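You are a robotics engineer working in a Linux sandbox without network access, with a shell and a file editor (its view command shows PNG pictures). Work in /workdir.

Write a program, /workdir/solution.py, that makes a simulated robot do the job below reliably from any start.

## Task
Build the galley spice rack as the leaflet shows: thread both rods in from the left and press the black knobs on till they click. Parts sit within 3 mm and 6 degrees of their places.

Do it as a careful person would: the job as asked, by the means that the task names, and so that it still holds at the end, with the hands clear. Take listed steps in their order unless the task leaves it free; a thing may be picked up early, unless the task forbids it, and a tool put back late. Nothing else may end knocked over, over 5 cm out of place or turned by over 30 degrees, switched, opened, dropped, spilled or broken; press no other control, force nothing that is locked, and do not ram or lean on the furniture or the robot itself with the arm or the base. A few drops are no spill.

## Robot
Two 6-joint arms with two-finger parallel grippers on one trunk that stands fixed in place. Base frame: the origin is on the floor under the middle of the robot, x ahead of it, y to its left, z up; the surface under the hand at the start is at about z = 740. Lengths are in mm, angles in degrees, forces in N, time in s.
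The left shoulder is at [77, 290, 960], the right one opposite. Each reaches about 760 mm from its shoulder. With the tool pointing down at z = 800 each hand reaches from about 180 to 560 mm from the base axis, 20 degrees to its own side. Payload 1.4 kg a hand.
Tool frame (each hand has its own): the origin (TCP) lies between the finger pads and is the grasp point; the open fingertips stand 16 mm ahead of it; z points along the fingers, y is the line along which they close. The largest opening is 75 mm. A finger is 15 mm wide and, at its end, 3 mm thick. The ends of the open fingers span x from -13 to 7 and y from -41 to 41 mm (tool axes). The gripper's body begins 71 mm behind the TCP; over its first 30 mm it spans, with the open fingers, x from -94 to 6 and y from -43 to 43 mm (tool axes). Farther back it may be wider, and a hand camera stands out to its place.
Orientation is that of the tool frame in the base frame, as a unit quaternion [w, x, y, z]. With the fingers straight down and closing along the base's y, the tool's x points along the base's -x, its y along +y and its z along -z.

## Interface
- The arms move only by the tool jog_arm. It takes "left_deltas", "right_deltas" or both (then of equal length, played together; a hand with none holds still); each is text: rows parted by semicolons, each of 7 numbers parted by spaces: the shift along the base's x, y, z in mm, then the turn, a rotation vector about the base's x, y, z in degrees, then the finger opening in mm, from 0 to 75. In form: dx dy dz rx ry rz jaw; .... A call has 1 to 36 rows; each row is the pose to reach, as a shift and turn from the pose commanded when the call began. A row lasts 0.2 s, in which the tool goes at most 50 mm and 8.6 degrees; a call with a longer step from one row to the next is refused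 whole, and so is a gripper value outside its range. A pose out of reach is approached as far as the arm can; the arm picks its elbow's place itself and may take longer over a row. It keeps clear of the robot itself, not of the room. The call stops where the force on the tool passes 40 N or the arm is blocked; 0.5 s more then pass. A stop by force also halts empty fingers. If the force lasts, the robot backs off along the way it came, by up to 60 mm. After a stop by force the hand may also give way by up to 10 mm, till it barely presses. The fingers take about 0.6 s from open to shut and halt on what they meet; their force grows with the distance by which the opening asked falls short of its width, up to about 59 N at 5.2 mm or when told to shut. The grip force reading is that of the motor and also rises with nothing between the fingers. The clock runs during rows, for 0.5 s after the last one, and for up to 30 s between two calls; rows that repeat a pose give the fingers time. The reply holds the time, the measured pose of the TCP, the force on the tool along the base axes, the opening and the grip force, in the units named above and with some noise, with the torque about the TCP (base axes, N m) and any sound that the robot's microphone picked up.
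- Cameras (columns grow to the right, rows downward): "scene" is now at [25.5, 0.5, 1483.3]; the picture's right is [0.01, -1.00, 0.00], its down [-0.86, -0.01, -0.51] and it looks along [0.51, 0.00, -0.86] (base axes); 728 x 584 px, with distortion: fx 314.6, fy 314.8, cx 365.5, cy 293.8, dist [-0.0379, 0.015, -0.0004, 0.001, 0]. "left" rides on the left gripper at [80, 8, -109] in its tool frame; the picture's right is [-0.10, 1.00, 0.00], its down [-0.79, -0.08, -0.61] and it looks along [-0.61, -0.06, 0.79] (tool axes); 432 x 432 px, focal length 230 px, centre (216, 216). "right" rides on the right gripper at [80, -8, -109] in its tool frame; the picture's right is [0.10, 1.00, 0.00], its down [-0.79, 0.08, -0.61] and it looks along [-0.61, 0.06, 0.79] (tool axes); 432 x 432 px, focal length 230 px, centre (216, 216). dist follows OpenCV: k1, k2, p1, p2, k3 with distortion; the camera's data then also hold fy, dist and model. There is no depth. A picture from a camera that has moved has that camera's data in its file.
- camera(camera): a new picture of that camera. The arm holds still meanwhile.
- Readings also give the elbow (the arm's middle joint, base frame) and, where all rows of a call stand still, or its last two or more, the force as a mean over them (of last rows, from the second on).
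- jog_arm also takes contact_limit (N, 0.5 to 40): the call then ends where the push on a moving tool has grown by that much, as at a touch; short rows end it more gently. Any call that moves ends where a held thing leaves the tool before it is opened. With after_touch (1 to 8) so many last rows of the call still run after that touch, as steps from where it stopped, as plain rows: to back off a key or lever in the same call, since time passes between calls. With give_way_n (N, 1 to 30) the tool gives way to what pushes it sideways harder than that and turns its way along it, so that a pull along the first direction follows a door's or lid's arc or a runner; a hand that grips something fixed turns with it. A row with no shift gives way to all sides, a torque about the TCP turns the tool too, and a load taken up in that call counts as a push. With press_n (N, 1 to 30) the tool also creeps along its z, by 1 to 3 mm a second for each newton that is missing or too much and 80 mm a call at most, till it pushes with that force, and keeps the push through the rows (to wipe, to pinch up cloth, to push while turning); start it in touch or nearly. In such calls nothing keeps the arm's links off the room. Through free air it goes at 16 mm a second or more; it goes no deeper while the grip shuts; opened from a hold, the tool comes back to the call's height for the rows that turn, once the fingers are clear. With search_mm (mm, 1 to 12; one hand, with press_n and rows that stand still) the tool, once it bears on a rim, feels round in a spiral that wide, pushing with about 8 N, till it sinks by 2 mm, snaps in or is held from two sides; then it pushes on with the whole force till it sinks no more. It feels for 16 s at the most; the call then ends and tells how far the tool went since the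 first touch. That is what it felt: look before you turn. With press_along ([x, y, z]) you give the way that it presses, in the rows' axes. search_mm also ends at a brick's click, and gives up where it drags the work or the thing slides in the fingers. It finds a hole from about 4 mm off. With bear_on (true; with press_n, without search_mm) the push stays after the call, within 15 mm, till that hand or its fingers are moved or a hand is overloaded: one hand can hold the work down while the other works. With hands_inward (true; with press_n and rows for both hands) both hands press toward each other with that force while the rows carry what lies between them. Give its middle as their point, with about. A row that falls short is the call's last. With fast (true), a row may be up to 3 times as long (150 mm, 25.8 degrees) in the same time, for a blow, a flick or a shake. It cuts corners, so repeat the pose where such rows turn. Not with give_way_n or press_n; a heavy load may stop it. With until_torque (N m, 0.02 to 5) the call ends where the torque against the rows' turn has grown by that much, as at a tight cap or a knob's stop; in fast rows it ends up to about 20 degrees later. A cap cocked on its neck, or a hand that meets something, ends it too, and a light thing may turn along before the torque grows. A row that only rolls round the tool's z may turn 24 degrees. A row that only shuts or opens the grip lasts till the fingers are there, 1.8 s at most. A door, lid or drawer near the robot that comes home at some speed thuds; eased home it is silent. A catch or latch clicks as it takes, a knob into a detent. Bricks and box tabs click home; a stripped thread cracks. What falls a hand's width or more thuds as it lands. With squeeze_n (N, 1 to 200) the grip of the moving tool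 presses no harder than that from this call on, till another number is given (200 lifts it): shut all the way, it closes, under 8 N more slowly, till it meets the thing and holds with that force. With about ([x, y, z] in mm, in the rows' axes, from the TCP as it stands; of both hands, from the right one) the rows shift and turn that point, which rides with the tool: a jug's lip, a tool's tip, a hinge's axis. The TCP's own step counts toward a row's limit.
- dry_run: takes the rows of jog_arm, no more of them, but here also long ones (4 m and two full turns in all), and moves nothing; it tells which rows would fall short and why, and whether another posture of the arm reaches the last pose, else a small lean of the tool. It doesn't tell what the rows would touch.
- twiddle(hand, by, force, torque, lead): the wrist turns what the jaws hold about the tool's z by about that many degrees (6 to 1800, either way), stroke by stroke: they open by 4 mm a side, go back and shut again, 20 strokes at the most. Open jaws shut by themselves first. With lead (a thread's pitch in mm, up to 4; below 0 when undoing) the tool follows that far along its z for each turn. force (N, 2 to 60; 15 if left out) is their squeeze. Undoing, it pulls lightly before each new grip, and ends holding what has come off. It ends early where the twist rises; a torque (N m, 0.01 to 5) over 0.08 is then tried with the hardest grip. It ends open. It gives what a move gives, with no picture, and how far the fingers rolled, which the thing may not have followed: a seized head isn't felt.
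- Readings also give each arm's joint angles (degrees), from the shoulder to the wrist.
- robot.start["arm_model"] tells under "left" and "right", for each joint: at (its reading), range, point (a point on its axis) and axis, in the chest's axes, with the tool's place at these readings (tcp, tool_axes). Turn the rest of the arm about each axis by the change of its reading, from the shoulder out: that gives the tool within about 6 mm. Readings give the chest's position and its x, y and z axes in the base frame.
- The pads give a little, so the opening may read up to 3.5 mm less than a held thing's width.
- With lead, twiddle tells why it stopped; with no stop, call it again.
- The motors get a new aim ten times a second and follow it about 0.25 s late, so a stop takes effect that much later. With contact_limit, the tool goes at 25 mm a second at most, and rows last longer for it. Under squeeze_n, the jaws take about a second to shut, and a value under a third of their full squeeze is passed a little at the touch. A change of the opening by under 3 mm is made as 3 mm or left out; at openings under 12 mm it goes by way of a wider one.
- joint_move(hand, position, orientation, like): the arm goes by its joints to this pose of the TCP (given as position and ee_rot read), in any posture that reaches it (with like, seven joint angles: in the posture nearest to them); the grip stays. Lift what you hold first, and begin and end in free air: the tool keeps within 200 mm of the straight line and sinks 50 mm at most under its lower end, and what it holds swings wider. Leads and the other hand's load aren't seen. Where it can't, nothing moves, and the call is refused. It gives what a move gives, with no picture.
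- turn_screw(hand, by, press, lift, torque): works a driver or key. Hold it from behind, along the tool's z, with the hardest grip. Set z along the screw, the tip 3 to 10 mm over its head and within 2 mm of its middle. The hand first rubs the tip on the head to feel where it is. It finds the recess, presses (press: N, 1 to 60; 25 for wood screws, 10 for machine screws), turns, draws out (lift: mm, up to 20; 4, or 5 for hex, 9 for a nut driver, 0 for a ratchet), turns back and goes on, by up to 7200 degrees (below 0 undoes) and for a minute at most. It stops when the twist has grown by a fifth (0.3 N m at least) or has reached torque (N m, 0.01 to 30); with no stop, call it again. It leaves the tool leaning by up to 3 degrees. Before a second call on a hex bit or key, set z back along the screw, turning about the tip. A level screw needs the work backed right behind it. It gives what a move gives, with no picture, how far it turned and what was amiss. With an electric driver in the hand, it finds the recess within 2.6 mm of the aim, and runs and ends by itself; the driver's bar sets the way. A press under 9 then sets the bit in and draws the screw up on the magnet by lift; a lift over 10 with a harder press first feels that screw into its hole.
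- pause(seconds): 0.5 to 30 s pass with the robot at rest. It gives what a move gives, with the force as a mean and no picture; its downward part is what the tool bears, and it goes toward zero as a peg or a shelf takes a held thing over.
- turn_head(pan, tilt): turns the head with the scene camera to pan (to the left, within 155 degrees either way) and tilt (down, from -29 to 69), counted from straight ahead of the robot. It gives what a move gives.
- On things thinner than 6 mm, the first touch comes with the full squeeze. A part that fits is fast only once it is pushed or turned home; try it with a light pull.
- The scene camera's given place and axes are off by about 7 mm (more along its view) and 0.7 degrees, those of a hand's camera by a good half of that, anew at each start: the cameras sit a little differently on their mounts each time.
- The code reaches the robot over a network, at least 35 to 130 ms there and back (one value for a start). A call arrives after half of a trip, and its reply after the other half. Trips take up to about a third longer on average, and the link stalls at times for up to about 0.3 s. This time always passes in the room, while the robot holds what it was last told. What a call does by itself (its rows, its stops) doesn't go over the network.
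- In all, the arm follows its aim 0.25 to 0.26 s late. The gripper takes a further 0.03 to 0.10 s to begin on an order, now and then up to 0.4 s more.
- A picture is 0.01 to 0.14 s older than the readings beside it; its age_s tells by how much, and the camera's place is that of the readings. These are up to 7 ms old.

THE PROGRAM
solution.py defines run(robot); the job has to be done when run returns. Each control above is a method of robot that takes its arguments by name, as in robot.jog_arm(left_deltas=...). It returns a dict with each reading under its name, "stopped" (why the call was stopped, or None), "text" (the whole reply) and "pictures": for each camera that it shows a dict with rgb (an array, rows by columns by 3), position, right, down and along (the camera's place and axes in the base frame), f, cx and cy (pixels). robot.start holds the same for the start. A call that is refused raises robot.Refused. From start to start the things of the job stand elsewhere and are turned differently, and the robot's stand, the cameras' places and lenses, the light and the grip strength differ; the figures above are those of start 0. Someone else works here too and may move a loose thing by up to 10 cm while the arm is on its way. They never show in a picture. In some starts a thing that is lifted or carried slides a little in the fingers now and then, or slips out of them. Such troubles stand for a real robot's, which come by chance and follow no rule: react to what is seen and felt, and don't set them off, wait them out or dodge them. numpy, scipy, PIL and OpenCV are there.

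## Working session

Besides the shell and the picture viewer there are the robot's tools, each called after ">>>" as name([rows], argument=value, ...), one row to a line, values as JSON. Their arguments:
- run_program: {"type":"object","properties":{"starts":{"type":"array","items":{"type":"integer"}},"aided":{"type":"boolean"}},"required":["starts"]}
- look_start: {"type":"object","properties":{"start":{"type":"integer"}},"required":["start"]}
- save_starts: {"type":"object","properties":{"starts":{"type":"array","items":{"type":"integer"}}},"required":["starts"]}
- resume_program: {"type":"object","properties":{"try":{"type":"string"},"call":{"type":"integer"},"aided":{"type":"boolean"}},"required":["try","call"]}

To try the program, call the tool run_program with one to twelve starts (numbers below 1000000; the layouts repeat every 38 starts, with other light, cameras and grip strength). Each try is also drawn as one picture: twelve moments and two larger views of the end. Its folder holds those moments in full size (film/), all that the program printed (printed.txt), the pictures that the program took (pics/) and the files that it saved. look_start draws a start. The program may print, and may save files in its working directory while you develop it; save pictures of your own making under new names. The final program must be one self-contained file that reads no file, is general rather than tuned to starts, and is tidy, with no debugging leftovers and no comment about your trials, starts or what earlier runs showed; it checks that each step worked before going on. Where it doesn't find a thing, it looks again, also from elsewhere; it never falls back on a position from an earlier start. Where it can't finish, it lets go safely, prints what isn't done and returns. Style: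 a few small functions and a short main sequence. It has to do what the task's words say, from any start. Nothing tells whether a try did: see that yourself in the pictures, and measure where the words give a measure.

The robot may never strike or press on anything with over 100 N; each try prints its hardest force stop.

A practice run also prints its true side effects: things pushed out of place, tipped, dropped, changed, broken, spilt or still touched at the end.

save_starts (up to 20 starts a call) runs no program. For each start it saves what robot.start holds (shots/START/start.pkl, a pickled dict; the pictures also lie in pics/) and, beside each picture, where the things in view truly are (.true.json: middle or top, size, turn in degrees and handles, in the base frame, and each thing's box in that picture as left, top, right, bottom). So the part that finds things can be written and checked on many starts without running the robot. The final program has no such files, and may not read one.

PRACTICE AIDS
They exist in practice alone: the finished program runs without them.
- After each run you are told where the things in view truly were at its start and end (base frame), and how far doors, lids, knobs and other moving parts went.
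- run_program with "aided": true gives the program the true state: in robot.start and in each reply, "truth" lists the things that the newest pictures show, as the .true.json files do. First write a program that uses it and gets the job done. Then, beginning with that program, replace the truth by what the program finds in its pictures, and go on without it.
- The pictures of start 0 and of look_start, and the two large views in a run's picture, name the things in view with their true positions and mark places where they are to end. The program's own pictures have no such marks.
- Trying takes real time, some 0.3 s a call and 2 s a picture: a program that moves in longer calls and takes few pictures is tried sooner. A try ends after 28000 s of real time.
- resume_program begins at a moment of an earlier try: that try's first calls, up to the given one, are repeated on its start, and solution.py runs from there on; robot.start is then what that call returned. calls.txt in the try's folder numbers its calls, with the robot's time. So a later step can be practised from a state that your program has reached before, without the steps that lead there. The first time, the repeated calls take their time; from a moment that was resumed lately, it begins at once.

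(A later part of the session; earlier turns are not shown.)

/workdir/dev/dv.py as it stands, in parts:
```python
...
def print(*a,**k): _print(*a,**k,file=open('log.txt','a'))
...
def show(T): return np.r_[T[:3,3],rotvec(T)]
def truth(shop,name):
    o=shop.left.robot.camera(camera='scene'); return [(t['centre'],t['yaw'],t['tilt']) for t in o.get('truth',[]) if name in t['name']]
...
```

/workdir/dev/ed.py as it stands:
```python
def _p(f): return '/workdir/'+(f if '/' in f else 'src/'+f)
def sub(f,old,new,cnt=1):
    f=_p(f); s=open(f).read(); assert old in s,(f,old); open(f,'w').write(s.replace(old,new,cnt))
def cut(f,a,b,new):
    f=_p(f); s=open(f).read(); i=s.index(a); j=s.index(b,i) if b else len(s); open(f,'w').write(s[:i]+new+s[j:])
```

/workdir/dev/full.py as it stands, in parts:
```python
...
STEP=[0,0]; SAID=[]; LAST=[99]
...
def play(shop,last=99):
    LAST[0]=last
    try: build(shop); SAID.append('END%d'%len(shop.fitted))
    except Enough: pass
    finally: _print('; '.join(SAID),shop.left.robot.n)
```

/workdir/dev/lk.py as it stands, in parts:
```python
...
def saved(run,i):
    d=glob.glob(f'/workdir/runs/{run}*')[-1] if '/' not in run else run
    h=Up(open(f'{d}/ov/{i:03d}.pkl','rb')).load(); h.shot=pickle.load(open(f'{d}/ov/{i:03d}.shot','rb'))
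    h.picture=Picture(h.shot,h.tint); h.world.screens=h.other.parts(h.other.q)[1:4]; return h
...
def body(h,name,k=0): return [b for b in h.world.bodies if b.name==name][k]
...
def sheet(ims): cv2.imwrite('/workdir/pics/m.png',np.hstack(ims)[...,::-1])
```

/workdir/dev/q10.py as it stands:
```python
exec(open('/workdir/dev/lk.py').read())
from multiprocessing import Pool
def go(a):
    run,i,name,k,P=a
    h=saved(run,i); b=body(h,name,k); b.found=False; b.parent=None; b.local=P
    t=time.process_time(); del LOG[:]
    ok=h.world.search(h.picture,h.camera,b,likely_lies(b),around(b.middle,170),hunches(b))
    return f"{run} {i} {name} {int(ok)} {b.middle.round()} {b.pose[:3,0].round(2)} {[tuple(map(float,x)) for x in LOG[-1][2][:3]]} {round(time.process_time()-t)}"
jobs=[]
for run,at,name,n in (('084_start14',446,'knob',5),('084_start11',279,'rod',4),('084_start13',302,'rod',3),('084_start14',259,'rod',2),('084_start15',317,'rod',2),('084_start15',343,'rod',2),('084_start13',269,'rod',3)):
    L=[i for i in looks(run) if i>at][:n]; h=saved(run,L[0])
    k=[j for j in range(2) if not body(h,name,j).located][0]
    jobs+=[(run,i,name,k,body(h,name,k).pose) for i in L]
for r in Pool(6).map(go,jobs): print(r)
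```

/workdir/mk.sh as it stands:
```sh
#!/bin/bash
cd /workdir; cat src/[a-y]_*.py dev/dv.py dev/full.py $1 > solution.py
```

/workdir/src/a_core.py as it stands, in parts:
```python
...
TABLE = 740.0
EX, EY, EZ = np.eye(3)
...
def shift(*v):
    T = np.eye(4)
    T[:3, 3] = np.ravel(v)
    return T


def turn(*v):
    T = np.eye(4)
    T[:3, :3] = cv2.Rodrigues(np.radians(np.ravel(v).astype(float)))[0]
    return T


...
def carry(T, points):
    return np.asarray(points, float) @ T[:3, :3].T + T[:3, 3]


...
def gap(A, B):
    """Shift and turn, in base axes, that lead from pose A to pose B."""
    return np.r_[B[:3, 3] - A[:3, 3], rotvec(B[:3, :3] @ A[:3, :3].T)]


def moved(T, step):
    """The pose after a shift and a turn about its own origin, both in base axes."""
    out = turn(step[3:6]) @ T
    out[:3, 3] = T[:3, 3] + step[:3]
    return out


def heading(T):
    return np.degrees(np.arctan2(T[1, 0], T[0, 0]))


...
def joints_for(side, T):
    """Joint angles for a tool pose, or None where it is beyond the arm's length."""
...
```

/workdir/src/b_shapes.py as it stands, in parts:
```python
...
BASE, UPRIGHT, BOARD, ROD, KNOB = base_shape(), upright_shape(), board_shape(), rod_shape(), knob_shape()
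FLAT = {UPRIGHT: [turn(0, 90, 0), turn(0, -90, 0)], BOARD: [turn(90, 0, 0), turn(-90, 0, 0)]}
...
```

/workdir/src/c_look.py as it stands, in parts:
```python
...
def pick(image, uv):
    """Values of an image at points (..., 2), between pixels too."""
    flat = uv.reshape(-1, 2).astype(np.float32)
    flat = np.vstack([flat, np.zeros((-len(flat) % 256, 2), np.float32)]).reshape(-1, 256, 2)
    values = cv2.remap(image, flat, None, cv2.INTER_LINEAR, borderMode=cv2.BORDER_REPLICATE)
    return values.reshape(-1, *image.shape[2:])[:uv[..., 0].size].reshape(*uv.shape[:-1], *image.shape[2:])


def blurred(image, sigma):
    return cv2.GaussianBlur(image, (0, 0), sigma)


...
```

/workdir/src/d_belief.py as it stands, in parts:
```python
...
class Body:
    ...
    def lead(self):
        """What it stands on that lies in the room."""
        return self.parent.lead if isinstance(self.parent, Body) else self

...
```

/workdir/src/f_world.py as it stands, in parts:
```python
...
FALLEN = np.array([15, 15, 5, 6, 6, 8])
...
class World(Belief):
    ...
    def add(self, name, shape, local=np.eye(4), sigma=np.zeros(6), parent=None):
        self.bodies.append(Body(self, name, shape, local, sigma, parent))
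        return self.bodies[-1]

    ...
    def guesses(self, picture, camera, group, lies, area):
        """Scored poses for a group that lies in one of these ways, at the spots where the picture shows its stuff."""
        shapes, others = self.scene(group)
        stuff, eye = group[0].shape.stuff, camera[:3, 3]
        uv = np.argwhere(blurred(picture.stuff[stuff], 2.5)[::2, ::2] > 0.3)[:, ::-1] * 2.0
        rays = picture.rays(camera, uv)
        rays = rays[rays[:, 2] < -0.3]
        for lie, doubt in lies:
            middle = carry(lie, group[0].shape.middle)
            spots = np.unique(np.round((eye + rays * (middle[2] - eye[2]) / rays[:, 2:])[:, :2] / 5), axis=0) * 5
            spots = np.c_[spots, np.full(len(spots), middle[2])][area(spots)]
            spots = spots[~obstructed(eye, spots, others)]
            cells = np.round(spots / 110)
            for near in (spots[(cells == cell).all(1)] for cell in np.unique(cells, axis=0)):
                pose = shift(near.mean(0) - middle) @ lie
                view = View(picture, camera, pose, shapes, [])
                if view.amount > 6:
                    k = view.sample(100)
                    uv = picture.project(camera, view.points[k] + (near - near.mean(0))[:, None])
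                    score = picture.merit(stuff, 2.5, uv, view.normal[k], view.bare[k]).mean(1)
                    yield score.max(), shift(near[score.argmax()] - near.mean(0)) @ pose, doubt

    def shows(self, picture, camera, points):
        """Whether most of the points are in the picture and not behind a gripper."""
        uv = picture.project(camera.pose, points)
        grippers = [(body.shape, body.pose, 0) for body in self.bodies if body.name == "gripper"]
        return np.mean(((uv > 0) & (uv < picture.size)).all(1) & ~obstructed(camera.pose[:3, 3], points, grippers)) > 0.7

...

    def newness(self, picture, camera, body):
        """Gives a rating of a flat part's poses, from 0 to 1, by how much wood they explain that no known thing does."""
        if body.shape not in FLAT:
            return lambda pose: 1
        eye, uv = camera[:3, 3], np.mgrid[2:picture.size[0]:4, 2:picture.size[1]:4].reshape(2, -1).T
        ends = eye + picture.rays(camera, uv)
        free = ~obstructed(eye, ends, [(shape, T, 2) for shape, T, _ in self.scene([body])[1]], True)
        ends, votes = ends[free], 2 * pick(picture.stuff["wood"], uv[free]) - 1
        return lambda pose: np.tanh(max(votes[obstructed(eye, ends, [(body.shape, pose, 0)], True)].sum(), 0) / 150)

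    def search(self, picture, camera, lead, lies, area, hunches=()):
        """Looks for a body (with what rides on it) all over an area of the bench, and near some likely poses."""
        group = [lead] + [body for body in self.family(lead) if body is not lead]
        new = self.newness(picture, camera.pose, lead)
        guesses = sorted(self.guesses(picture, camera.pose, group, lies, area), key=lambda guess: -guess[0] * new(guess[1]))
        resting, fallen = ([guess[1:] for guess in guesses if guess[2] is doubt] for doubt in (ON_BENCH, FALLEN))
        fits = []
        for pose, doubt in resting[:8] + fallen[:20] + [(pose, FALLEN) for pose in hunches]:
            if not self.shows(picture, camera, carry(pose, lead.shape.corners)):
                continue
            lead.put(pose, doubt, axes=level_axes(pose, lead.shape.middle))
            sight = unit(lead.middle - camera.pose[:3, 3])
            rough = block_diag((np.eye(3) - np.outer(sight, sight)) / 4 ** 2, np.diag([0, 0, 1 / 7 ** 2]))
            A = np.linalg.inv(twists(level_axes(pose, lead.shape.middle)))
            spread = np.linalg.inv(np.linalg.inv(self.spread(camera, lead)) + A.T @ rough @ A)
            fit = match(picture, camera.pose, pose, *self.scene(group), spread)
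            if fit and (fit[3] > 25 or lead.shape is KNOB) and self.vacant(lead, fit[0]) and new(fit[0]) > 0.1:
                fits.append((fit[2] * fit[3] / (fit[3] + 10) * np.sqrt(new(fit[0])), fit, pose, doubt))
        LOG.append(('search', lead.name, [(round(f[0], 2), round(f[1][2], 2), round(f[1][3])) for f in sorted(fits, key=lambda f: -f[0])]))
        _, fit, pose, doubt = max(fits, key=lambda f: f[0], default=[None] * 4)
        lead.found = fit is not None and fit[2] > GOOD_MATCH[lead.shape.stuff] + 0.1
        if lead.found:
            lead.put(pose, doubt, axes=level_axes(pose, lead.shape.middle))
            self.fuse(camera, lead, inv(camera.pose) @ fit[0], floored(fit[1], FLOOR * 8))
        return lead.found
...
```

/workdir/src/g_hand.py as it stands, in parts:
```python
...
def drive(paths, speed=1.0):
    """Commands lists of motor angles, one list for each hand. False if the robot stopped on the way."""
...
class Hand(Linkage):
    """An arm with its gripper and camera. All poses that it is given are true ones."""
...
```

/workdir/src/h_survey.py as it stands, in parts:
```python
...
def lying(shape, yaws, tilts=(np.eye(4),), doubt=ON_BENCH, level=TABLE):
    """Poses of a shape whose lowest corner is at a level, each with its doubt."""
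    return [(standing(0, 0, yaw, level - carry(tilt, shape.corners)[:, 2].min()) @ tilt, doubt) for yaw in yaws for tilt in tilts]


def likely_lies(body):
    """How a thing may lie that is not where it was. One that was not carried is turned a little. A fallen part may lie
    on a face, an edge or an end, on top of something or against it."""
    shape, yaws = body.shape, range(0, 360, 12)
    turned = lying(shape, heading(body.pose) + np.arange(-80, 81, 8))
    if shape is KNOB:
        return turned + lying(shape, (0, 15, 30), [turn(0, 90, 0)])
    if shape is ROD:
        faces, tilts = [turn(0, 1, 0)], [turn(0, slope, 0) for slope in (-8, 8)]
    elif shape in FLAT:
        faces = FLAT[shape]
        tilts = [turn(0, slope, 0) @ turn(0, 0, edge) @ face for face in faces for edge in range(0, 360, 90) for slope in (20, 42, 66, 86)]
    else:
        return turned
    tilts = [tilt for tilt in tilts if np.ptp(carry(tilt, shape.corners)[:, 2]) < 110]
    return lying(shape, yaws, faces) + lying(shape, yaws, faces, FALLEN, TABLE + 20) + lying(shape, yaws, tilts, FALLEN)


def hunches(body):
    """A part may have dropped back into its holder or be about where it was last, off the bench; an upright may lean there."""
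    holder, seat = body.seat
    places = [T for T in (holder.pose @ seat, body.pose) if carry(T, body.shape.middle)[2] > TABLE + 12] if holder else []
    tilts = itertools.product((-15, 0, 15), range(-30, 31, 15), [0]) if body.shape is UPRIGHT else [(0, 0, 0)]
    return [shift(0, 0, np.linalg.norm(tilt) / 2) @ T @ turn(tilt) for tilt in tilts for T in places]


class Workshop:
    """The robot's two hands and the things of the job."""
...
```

```bash
cd /workdir && cat src/c_look.py src/e_match.py; cat > dev/q11.py <<'EOF'
exec(open('/workdir/dev/lk.py').read())
ims=[]
for run,i in (('084_start11',285),('084_start11',296),('084_start13',307),('084_start15',325)):
    h=saved(run,i); s=np.clip(h.picture.stuff['steel']*255,0,255).astype('uint8')
    ims.append(np.vstack([h.shot['rgb'][:300],np.dstack([s]*3)[:300]]))
sheet(ims)
EOF
python3 dev/q11.py
```

```text
# ---------------------------------------------------------------- pictures

def pick(image, uv):
    """Values of an image at points (..., 2), between pixels too."""
    flat = uv.reshape(-1, 2).astype(np.float32)
    flat = np.vstack([flat, np.zeros((-len(flat) % 256, 2), np.float32)]).reshape(-1, 256, 2)
    values = cv2.remap(image, flat, None, cv2.INTER_LINEAR, borderMode=cv2.BORDER_REPLICATE)
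    return values.reshape(-1, *image.shape[2:])[:uv[..., 0].size].reshape(*uv.shape[:-1], *image.shape[2:])


def blurred(image, sigma):
    return cv2.GaussianBlur(image, (0, 0), sigma)


def slopes(image):
    return [cv2.Sobel(image, cv2.CV_32F, dx, 1 - dx, scale=0.125) for dx in (1, 0)]


def table_tint(rgb):
    """The colour of the bench, which is the commonest one in a picture from above."""
    pixels = blurred(rgb[:190].astype(np.float32), 2).reshape(-1, 3) + 1
    pixels = pixels[pixels.mean(1) > np.percentile(pixels.mean(1), 25)]
    hues = np.log(pixels[:, [0, 2]] / pixels[:, [1]])
    counts, a, b = np.histogram2d(*hues.T, 60, [[-0.6, 0.6]] * 2)
    i, j = np.unravel_index(blurred(counts, 1.5).argmax(), counts.shape)
    tint = np.median(pixels[np.abs(hues - [a[i] + 0.01, b[j] + 0.01]).max(1) < 0.04], 0)
    return tint / tint.mean()


class Picture:
    """A hand camera's picture with maps of wood, of black things and of edges."""

    def __init__(self, shot, tint):
        self.f, self.centre = shot["f"], np.array([shot["cx"], shot["cy"]]) - 0.5
        self.rgb = (shot["rgb"] / tint).astype(np.float32)
        self.size = np.array(self.rgb.shape[1::-1])
        r, g, b = cv2.split(blurred(self.rgb, 0.7))
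        self.light = (r + g + b) / 3
        warmth = (r - b) / np.minimum(r + b + 12, 170)
        wood = np.clip((warmth - 0.12) / 0.1, 0, 1)
        level = np.percentile(self.light[:200], 65)
        black = np.clip((0.66 - self.light / level) / 0.2, 0, 1) * np.clip((0.23 - (r - b) / (r + b + 60)) / 0.1, 0, 1)
        self.stuff = {"wood": wood, "black": black, "steel": 1 - wood}
        self.tone = {**self.stuff, "black": -2.5 * np.log(self.light + 12)}
        self.maps = {}

    def project(self, camera, points):
        local = (points - camera[:3, 3]) @ camera[:3, :3]
        return self.centre + self.f * local[..., :2] / np.maximum(local[..., 2:], 1)

    def rays(self, camera, uv):
        return np.c_[(uv - self.centre) / self.f, np.ones(len(uv))] @ camera[:3, :3].T

    def edge_map(self, stuff, sigma):
        """Per pixel: the way out of that stuff (2 values) and the lie of edges (2 values)."""
        if (stuff, sigma) not in self.maps:
            gx, gy = slopes(blurred(self.rgb, 0.7))
            a, b = (gx * gx - gy * gy).mean(2), (2 * gx * gy).mean(2)
            strength = np.hypot(a, b) + (0.035 * (self.light + 20)) ** 2
            lie = [blurred(c / strength, sigma) * np.hypot(sigma, 1.2) * 0.7 for c in (a, b)]
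            out = [-c * np.hypot(sigma, 0.6) * 2.5 for c in slopes(blurred(self.stuff[stuff], sigma))]
            self.maps[stuff, sigma] = cv2.merge(out + lie)
        return self.maps[stuff, sigma]

    def merit(self, stuff, sigma, uv, normal, bare):
        """How well points lie on edges; bare ones should also part the stuff from something else."""
        m = pick(self.edge_map(stuff, sigma), uv)
        nx, ny = normal[..., 0], normal[..., 1]
        lie = np.clip(m[..., 2] * (nx * nx - ny * ny) + m[..., 3] * 2 * nx * ny, -0.3, 1)
        out = np.clip(m[..., 0] * nx + m[..., 1] * ny, -0.5, 1)
        inside = ((uv > 0) & (uv < self.size - 1)).all(-1)
        return inside * np.where(bare, 0.7 * out + 0.3 * lie, 0.5 * lie)

    def find_edges(self, stuff, uv, normal, outline, bare, spread):
        """For each point the offset along its normal to the likeliest edge, and that edge's worth."""
        reach = np.ceil(3 * spread + 2.5)
        steps = np.arange(-reach, reach + 0.1, 0.5)
        at = uv[:, None] + steps[:, None] * normal[:, None]
        along = normal[:, None, ::-1] * [1, -1]
        colour = sum(pick(self.rgb, at + k * along) for k in (-1, 0, 1)) / 3
        colour = (colour[:, :-2] + 2 * colour[:, 1:-1] + colour[:, 2:]) / 4
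        slope = np.linalg.norm(colour[:, 2:] - colour[:, :-2], axis=2) / np.sqrt(3)
        steps = steps[2:-2]
        made, tone = (np.pad(pick(image[stuff], at), ((0, 0), (1, 1)), "edge") for image in (self.stuff, self.tone))
        before, after = made[:, :-6], made[:, 6:]
        worth = np.tanh(slope / (colour[:, 1:-1].mean(2) + 20) / 0.07)
        worth *= np.where(outline[:, None], before, np.minimum(before, after) if stuff == "wood" else 1)
        worth *= np.where(bare[:, None], 0.25 + 0.75 * np.clip(tone[:, :-6] - tone[:, 6:], 0, 1), 1)
        peak = (slope[:, 1:-1] >= slope[:, :-2]) & (slope[:, 1:-1] > slope[:, 2:])
        score = peak * worth[:, 1:-1] * np.sqrt(slope[:, 1:-1]) * np.exp(-0.5 * (steps[1:-1] / spread) ** 2)
        i, k = np.arange(len(uv)), score.argmax(1) + 1
        a, b, c = slope[i, k - 1], slope[i, k], slope[i, k + 1]
        offset = steps[k] + 0.25 * (c - a) / np.maximum(2 * b - a - c, 1e-6)
        return np.where(score.max(1) > 0, offset, 0), worth[i, k] * (score.max(1) > 1e-3)


def crossing(eye, targets, planes, margin):
    """Where the lines from the eye (0) to the targets (1) enter and leave a convex block."""
    start = planes[:, :3] @ eye + planes[:, 3] - margin
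    rate = (targets - eye) @ planes[:, :3].T
    t = -start / np.where(np.abs(rate) < 1e-9, 1e-9, rate)
    return np.where(rate <= -1e-9, t, 0).max(1), np.where(rate > -1e-9, t, np.inf).min(1)


def obstructed(eye, targets, placed, beyond=False):
    """Which targets have one of the placed shapes before them (or anywhere on their ray)."""
    hit = np.zeros(len(targets), bool)
    for shape, T, margin in placed:
        back = inv(T)
        local_eye, local = carry(back, eye), carry(back, targets)
        bounds = np.r_[np.c_[np.eye(3), -shape.high], np.c_[-np.eye(3), shape.low]]
        first, last = crossing(local_eye, local, bounds, margin)
        near = np.flatnonzero((first < last) & ~hit & (beyond | (first < 1)))
        for planes, _ in shape.blocks if len(near) else []:
            first, last = crossing(local_eye, local[near], planes, margin)
            hit[near] |= (first < last) & (beyond | (first < 1))
    return hit


class Edges:
    """The edge points of one placed shape that a camera should see."""

    def __init__(self, picture, camera, shape, T, placed):
        eye = camera[:3, 3]
        sight = carry(inv(T), eye) - shape.points
        front1, front2 = ((face * sight).sum(1) > 0 for face in (shape.face1, shape.face2))
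        points = carry(T, shape.points)
        uv = picture.project(camera, points)
        keep = np.where(shape.smooth, front1 != front2, front1 | front2)
        keep &= ((uv > 3) & (uv < picture.size - 4)).all(1) & ((points - eye) @ camera[:3, 2] > 30)
        keep[keep] = ~obstructed(eye, points[keep], placed)
        points, uv, self.outline = points[keep], uv[keep], (front1 != front2)[keep]
        self.points = points
        along = picture.project(camera, points + shape.tangents[keep] @ T[:3, :3].T * 0.1) - uv
        span = np.linalg.norm(along, axis=1) + 1e-9
        normal = along[:, ::-1] * [1, -1] / span[:, None]
        outward = picture.project(camera, points + (shape.face1 + shape.face2)[keep] @ T[:3, :3].T * 0.1) - uv
        self.normal = normal * np.where((normal * outward).sum(1) < 0, -1, 1)[:, None]
        self.weight = np.minimum(span * 10 * shape.lengths[keep] / 4, 1)
        alike = [p for p in placed if p[0].stuff == shape.stuff]
        beside = eye + picture.rays(camera, uv + 2.5 * self.normal)
        self.bare = self.outline & ~obstructed(eye, beside, alike, beyond=True)
        if shape.stuff == "steel":
            self.bare = self.outline & obstructed(eye, beside, [p for p in placed if p[0].stuff == "wood"], True)
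        self.crowded = np.zeros(len(uv), bool)
        if len(uv) > 1:
            i, j = cKDTree(uv).query_pairs(4.0, output_type="ndarray").T
            apart = np.abs(((uv[i] - uv[j]) * self.normal[i]).sum(1))
            close = (np.abs((self.normal[i] * self.normal[j]).sum(1)) > 0.96) & (apart < 2.5)
            close &= np.abs(((shape.tangents[keep] @ T[:3, :3].T)[i] * unit(points[i] - points[j])).sum(1)) < 0.95
            self.crowded[i[close]] = self.crowded[j[close]] = True
        self.weight = self.weight * np.where(self.crowded, np.where(self.outline, 0.25, 0.02), 1)


def image_motion(picture, camera, points):
    """How the points move in the picture (n, 2, 6) with a shift and a turn about the base's origin."""
    local = (points - camera[:3, 3]) @ camera[:3, :3]
    depth = local[:, 2, None, None]
    g = picture.f * (camera[:3, :2].T[None] - local[:, :2, None] / depth * camera[:3, 2]) / depth
    return np.concatenate([g, np.cross(points[:, None], g) * np.pi / 180], 2)


# ---------------------------------------------------------------- matching shapes to a picture

OUTLINE_BIAS = {"wood": -0.19, "black": -0.3, "steel": 0.0}
RANDOM = np.random.default_rng(0)


class View:
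    """The edge points of a rigid group of shapes as a camera should see them, and how they move with it."""

    def __init__(self, picture, camera, T, group, others):
        self.picture, self.camera, self.T, self.stuff = picture, camera, T, group[0][0].stuff
        placed = [(shape, T @ local, -0.3) for shape, local in group]
        parts = [Edges(picture, camera, shape, pose, placed + others) for shape, pose, _ in placed
                 if shape.stuff == self.stuff]
        self.points, self.normal, self.weight, self.outline, self.bare = (
            np.concatenate([getattr(part, key) for part in parts])
            for key in ("points", "normal", "weight", "outline", "bare"))
        self.uv = picture.project(camera, self.points)
        self.motion = image_motion(picture, camera, self.points) @ twists(T)
        self.across = np.einsum("ni,nij->nj", self.normal, self.motion)
        self.amount = self.weight.sum()

    def blur(self, spread):
        """By how many pixels each point may be off its edge."""
        return np.sqrt(np.einsum("ni,ij,nj->n", self.across, spread, self.across).clip(0))

    def sample(self, n):
        return np.searchsorted(self.weight.cumsum(), (np.arange(n) + 0.5) / n * self.amount)

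    def rough_step(self, spread, start):
        """Tries many poses round the start, ever nearer together, and gives the step to the best."""
        k = self.sample(160)
        size, precision = np.percentile(self.blur(spread)[k], 80), np.linalg.pinv(spread, 1e-10)
        mean, scatter = -start, spread * 1.5
        for sigma, n in [stage for stage in ((5, 3000), (3, 1200), (2, 500)) if stage[0] < size + 1] + [(1.2, 400)]:
            steps = RANDOM.multivariate_normal(mean, scatter, n, check_valid="ignore")
            uv = self.uv[k] + np.moveaxis(self.motion[k] @ steps.T, 2, 0)
            score = self.picture.merit(self.stuff, sigma, uv, self.normal[k], self.bare[k]).mean(1)
            score -= 0.006 * np.einsum("ni,ij,nj->n", steps + start, precision, steps + start)
            best = steps[np.argsort(-score)[:15]]
            mean, scatter = best[:4].mean(0), np.cov(best.T) * 0.7 + scatter * 0.02
        return mean

    def fine_step(self, spread, start, reaches):
        """Least squares on the nearest edges: the step, its information and the share of edges found."""
        step = np.zeros(6)
        for reach in reaches:
            uv = self.uv + self.motion @ step + self.normal * (self.outline * OUTLINE_BIAS[self.stuff])[:, None]
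            miss, worth = self.picture.find_edges(self.stuff, uv, self.normal, self.outline, self.bare, reach)
            weight = self.weight * worth / (1 + (2 * miss / reach) ** 2)
            information = self.across.T @ (self.across * weight[:, None]) * 2
            pull = self.across.T @ (weight * miss) * 2 + information @ (start + step)
            step = np.linalg.solve(np.eye(6) + spread @ information, spread @ pull) - start
        found = worth * np.exp(-0.5 * (miss / 0.7) ** 2)
        return step, information, np.average(found, weights=self.weight * np.where(self.outline, 1, 0.4))


def match(picture, camera, T, group, others, spread):
    """Fits a group near pose T. Gives pose, information, quality and amount of edges; None if not in view."""
    pose = T
    for stage in range(3):
        view, start = View(picture, camera, pose, group, others), step_of(inv(T) @ pose)
        if view.amount < 6:
            return None
        if stage == 0:
            blur = np.percentile(view.blur(spread)[view.sample(50)], 80)
        if blur > (0.8, 5, np.inf)[stage]:
            step = view.rough_step(spread if stage == 0 else spread * 0.1, start * 0)
        else:
            step, information, quality = view.fine_step(spread, start, (2, 1.5, 1.2) if blur > 0.8 else (1.2, 1, 1))
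        pose = pose @ nudge(step)
    return pose, information, quality, view.amount


def floored(information, sigma):
    """The information that is left when errors of this size lie on top of what was measured."""
    return np.linalg.solve(np.eye(6) + information * np.square(sigma), information)
```

View /workdir/pics/m.png

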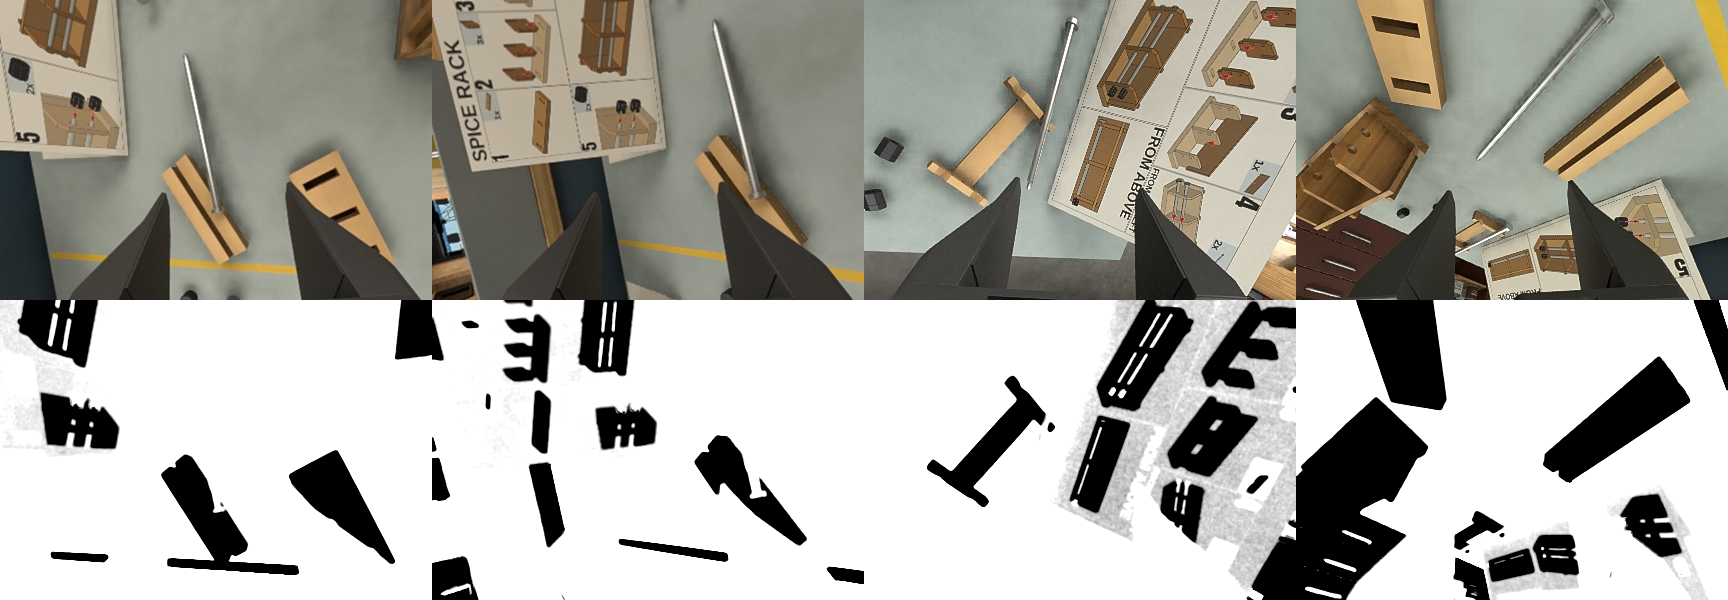

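```bash
cd /workdir && cat > /tmp/p.py <<'EOF'
exec(open('dev/ed.py').read())
sub('src/c_look.py','''    def project(self, camera, points):''','''    @functools.cached_property
    def gleam(self):
        """A map of thin bright streaks."""
        rise = cv2.morphologyEx(self.light, cv2.MORPH_TOPHAT, np.ones((11, 11))) / (self.light + 20)
        return np.clip(cv2.dilate(rise, np.ones((3, 3))) / 0.15 - 0.4, 0, 1) * self.stuff["steel"]

    def project(self, camera, points):''')
sub('src/f_world.py','''np.argwhere(blurred(picture.stuff[stuff], 2.5)''','''np.argwhere(blurred(picture.gleam if stuff == "steel" else picture.stuff[stuff], 2.5)''')
cut('src/f_world.py','''    def newness(self''','''        eye, uv = camera[:3, 3], np.mgrid''','''    def newness(self, picture, camera, body):
        """Gives a rating of a part's poses, from 0 to 1. A rod should have a gleam along it that ends where it does;
        a flat part should explain wood that no known thing does."""
        if body.shape is ROD:
            axis = np.outer(np.arange(-140, 141, 5), EX)
            signs = np.where(np.abs(axis[:, 0]) < 113, 1, -1) / 45
            return lambda pose: max(signs @ pick(picture.gleam, picture.project(camera, carry(pose, axis))), 0)
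        if body.shape not in FLAT:
            return lambda pose: 1
''')
sub('src/f_world.py','''            if not self.shows(picture, camera, carry(pose, lead.shape.corners)):
''','''            if lead.shape is ROD:
                pose = max((pose @ shift(x, 0, 0) for x in range(-60, 61, 4)), key=new)
            if not self.shows(picture, camera, carry(pose, lead.shape.corners)):
''')
sub('src/h_survey.py','''        faces, tilts = [turn(0, 1, 0)], [turn(0, slope, 0) for slope in (-8, 8)]''','''        yaws, faces, tilts = range(0, 360, 4), [turn(0, 1, 0)], [turn(0, slope, 0) for slope in (-8, 8)]''')
EOF
python3 /tmp/p.py; sed -i 's/Pool(6)/Pool(2)/; s/(.084_start14.,446,.knob.,5),//' dev/q10.py; OMP_NUM_THREADS=1 python3 dev/q10.py; sed -i "s/h.picture.stuff\['steel'\]/h.picture.gleam/" dev/q11.py; python3 dev/q11.py
```

```text
084_start11 285 rod 0 [585. 208. 766.] [-0.1   0.99 -0.02] [(0.32, 0.37, 69.0), (0.31, 0.37, 69.0), (0.31, 0.37, 78.0)] 7
084_start11 289 rod 1 [590. 180. 764.] [-0.19  0.95  0.23] [(0.45, 0.53, 65.0), (0.42, 0.49, 66.0), (0.41, 0.48, 65.0)] 6
084_start11 292 rod 0 [ 626. -173.  761.] [ 0.04 -1.   -0.  ] [(0.28, 0.36, 68.0), (0.1, 0.27, 26.0)] 4
084_start11 296 rod 1 [588. 177. 764.] [ 0.22 -0.96 -0.15] [(0.53, 0.59, 98.0), (0.48, 0.54, 100.0), (0.43, 0.47, 103.0)] 6
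084_start13 307 rod 1 [662. -66. 765.] [ 0.    1.   -0.03] [(0.47, 0.72, 85.0), (0.43, 0.66, 93.0), (0.43, 0.65, 95.0)] 7
084_start13 310 rod 0 [ 619. -145.  761.] [-0.44 -0.9  -0.  ] [(0.26, 0.39, 82.0), (0.26, 0.44, 81.0), (0.26, 0.39, 82.0)] 7
084_start13 316 rod 0 [ 811. -123.  756.] [-0.43  0.89  0.14] [] 2
084_start14 265 rod 1 [384. 313. 763.] [ 0.06 -0.98 -0.19] [(0.6, 0.71, 74.0), (0.58, 0.69, 75.0), (0.58, 0.67, 79.0)] 5
084_start14 268 rod 1 [375. 353. 770.] [-0.01 -1.    0.09] [(0.26, 0.53, 103.0), (0.22, 0.52, 105.0), (0.22, 0.39, 87.0)] 6
084_start15 322 rod 0 [ 573. -152.  761.] [-0.01 -1.    0.  ] [(0.07, 0.21, 61.0)] 4
084_start15 325 rod 1 [459. 106. 769.] [-0.15  0.97  0.21] [(0.43, 0.62, 99.0), (0.42, 0.55, 91.0), (0.39, 0.55, 76.0)] 4
084_start15 348 rod 1 [653. -43. 767.] [ 0.17  0.98 -0.13] [(0.58, 0.79, 80.0), (0.57, 0.77, 86.0), (0.55, 0.78, 73.0)] 8
084_start15 352 rod 1 [607.   1. 744.] [ 0.07  0.98 -0.17] [(0.52, 0.62, 104.0), (0.47, 0.55, 103.0), (0.45, 0.55, 105.0)] 7
084_start13 274 rod 0 [ 451.  284. 1053.] [ 0.19 -0.86 -0.47] [] 3
084_start13 277 rod 0 [ 451.  284. 1053.] [ 0.19 -0.86 -0.47] [] 4
084_start13 281 rod 1 [464. 361. 760.] [-0.16 -0.97  0.19] [(0.5, 0.64, 50.0), (0.49, 0.62, 48.0), (0.49, 0.66, 52.0)] 6
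```

View /workdir/pics/m.png

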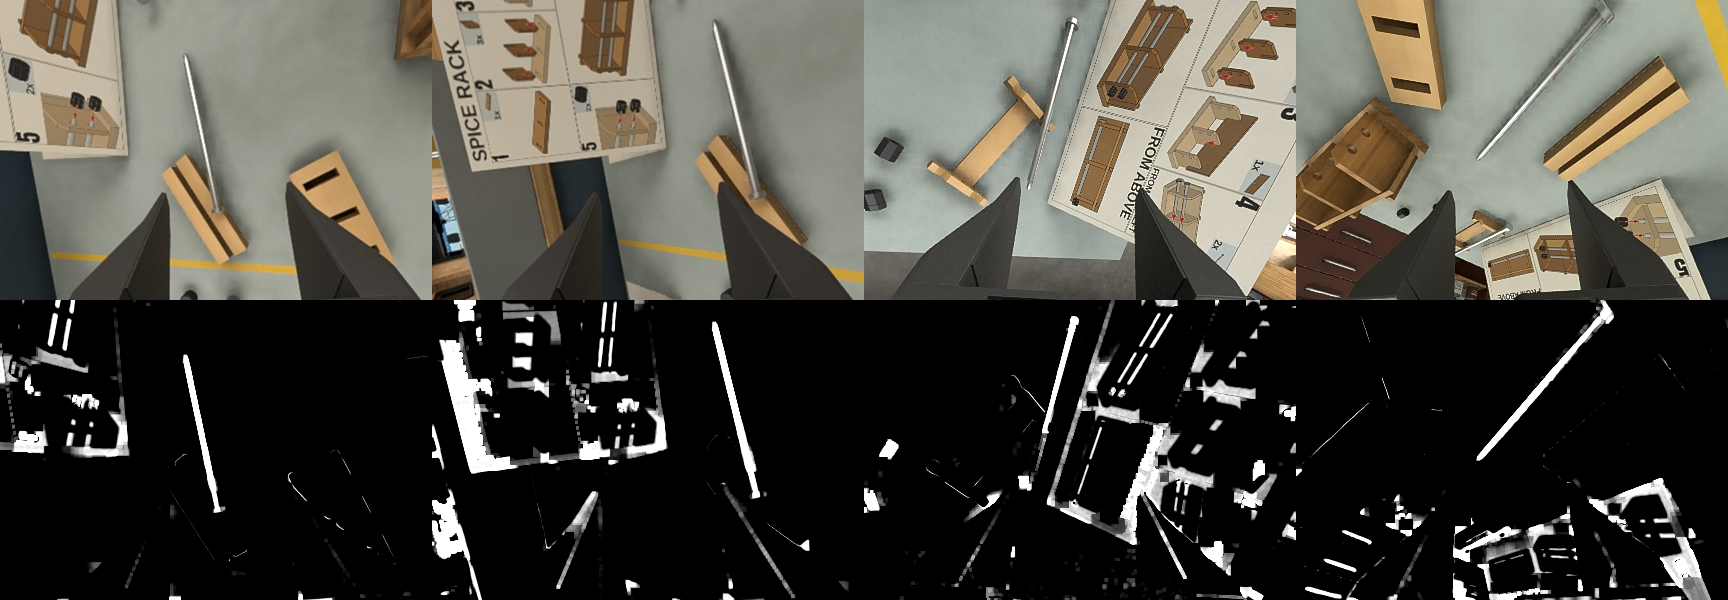

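```bash
cd /workdir && cat > /tmp/p.py <<'EOF'
exec(open('dev/ed.py').read())
cut('src/h_survey.py','def likely_lies(body):','def hunches(','''def likely_lies(body):
    """How a thing may lie that is not where it was. A flat part may have fallen any way round, on a face or an edge,
    on top of something or against it. Anything else is turned less; a rod may be propped up, a knob on its end."""
    shape, yaws = body.shape, heading(body.pose) + np.arange(-80, 81, 5)
    if shape is ROD:
        faces, tilts = [turn(0, 1, 0)], [turn(0, slope, 0) for slope in (-7, 7)]
    elif shape in FLAT:
        yaws, faces = range(0, 360, 12), FLAT[shape]
        tilts = [turn(0, slope, 0) @ turn(0, 0, edge) @ face for face in faces for edge in range(0, 360, 90) for slope in (20, 42, 66, 86)]
    else:
        return lying(shape, yaws[::2]) + lying(shape, (0, 15, 30) if shape is KNOB else (), [turn(0, 90, 0)])
    tilts = [tilt for tilt in tilts if np.ptp(carry(tilt, shape.corners)[:, 2]) < 110]
    return lying(shape, yaws, faces) + lying(shape, yaws, faces, FALLEN, TABLE + 15) + lying(shape, yaws, tilts, FALLEN)


''')
sub('src/h_survey.py','FALLEN, TABLE + 15)','FALLEN, TABLE + 18)')
EOF
python3 /tmp/p.py; OMP_NUM_THREADS=1 python3 dev/q10.py | cut -c1-110
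cat > dev/e26.py <<'EOF'
# stress test: let parts fall at the lift
import random
DROP={UPRIGHT:0,BOARD:0,ROD:.9,KNOB:.9}; TRIED=set()
_creep=Hand.creep
def creep(s,T,step=2.0):
    part=s.load
    if part and part.shape in DROP and id(part) not in TRIED and T[2,3]-s.pose[2,3]>28:
        TRIED.add(id(part))
        if random.random()<DROP[part.shape]:
            _creep(s,moved(s.pose,gap(s.pose,T)*random.uniform(.5,1)),step)
            s.load=None; s.jaw=s.hold_grip.width+6; drive({s:[joints_for(s.side,s.aim)]*4}); s.jaw=0; s.load=part
            SAID.append('DROP'); print('drop',part.name,show(part.pose))
            drive({s:[joints_for(s.side,s.aim)]*6})
    return _creep(s,T,step)
Hand.creep=creep
_HOOK=HOOK
def HOOK(shop,t):
    _HOOK(shop,t)
    if SAID and 'DROP' in SAID[-2:-1]: print('truth',truth(shop,'guard' if STEP[0]<9 else 'end knob'))
    if STEP[1]>=7: raise Enough
def main(robot):
    LOUD[:]=[0]; shop=Workshop(robot); play(shop)
EOF
./mk.sh dev/e26.py
```

```text
084_start11 285 rod 0 [593. 159. 766.] [ 0.21 -0.98 -0.02] [(0.32, 0.39, 69.0), (0.31, 0.37, 69.0), (0.31, 0.3
084_start11 289 rod 1 [591. 177. 759.] [ 0.2  -0.97 -0.13] [(0.45, 0.51, 75.0), (0.4, 0.46, 78.0), (0.4, 0.46,
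084_start11 292 rod 0 [ 626. -173.  761.] [ 0.04 -1.   -0.  ] [(0.28, 0.34, 63.0), (0.14, 0.29, 66.0), (0.09, 
084_start11 296 rod 1 [590. 178. 760.] [ 0.22 -0.96 -0.15] [(0.48, 0.53, 96.0), (0.47, 0.52, 98.0), (0.43, 0.4
084_start13 307 rod 1 [672. -93. 748.] [ 0.1  -0.99 -0.13] [(0.42, 0.64, 89.0), (0.41, 0.55, 93.0), (0.4, 0.6,
084_start13 310 rod 1 [ 642. -159.  747.] [ 0.13 -0.99 -0.02] [(0.33, 0.58, 77.0), (0.32, 0.55, 83.0), (0.29, 
084_start13 316 rod 0 [797. -82. 766.] [ 0.6  -0.79  0.12] [] 1
084_start14 265 rod 1 [386. 319. 753.] [ 0.03 -1.    0.05] [(0.58, 0.69, 76.0), (0.57, 0.68, 74.0), (0.57, 0.6
084_start14 268 rod 1 [377. 330. 767.] [-0.02 -0.99  0.13] [(0.3, 0.56, 109.0), (0.24, 0.52, 104.0), (0.21, 0.
084_start15 322 rod 0 [ 573. -152.  761.] [-0.01 -1.    0.  ] [(0.06, 0.22, 60.0)] 2
084_start15 325 rod 1 [463.  90. 757.] [ 0.15 -0.97 -0.18] [(0.44, 0.59, 105.0), (0.39, 0.53, 106.0), (0.35, 0
084_start15 348 rod 1 [656. -51. 763.] [-0.05 -1.   -0.02] [(0.53, 0.73, 86.0), (0.53, 0.72, 88.0), (0.52, 0.7
084_start15 352 rod 1 [607.   6. 749.] [-0.06 -0.99  0.13] [(0.55, 0.66, 92.0), (0.47, 0.63, 82.0), (0.46, 0.6
084_start13 274 rod 0 [467. 274. 750.] [ 0.04 -0.99 -0.12] [(0.21, 0.31, 100.0)] 1
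084_start13 277 rod 0 [ 451.  284. 1053.] [ 0.19 -0.86 -0.47] [] 1
084_start13 281 rod 1 [463. 349. 760.] [-0.14 -0.98  0.16] [(0.5, 0.66, 52.0), (0.49, 0.63, 52.0), (0.48, 0.64
```

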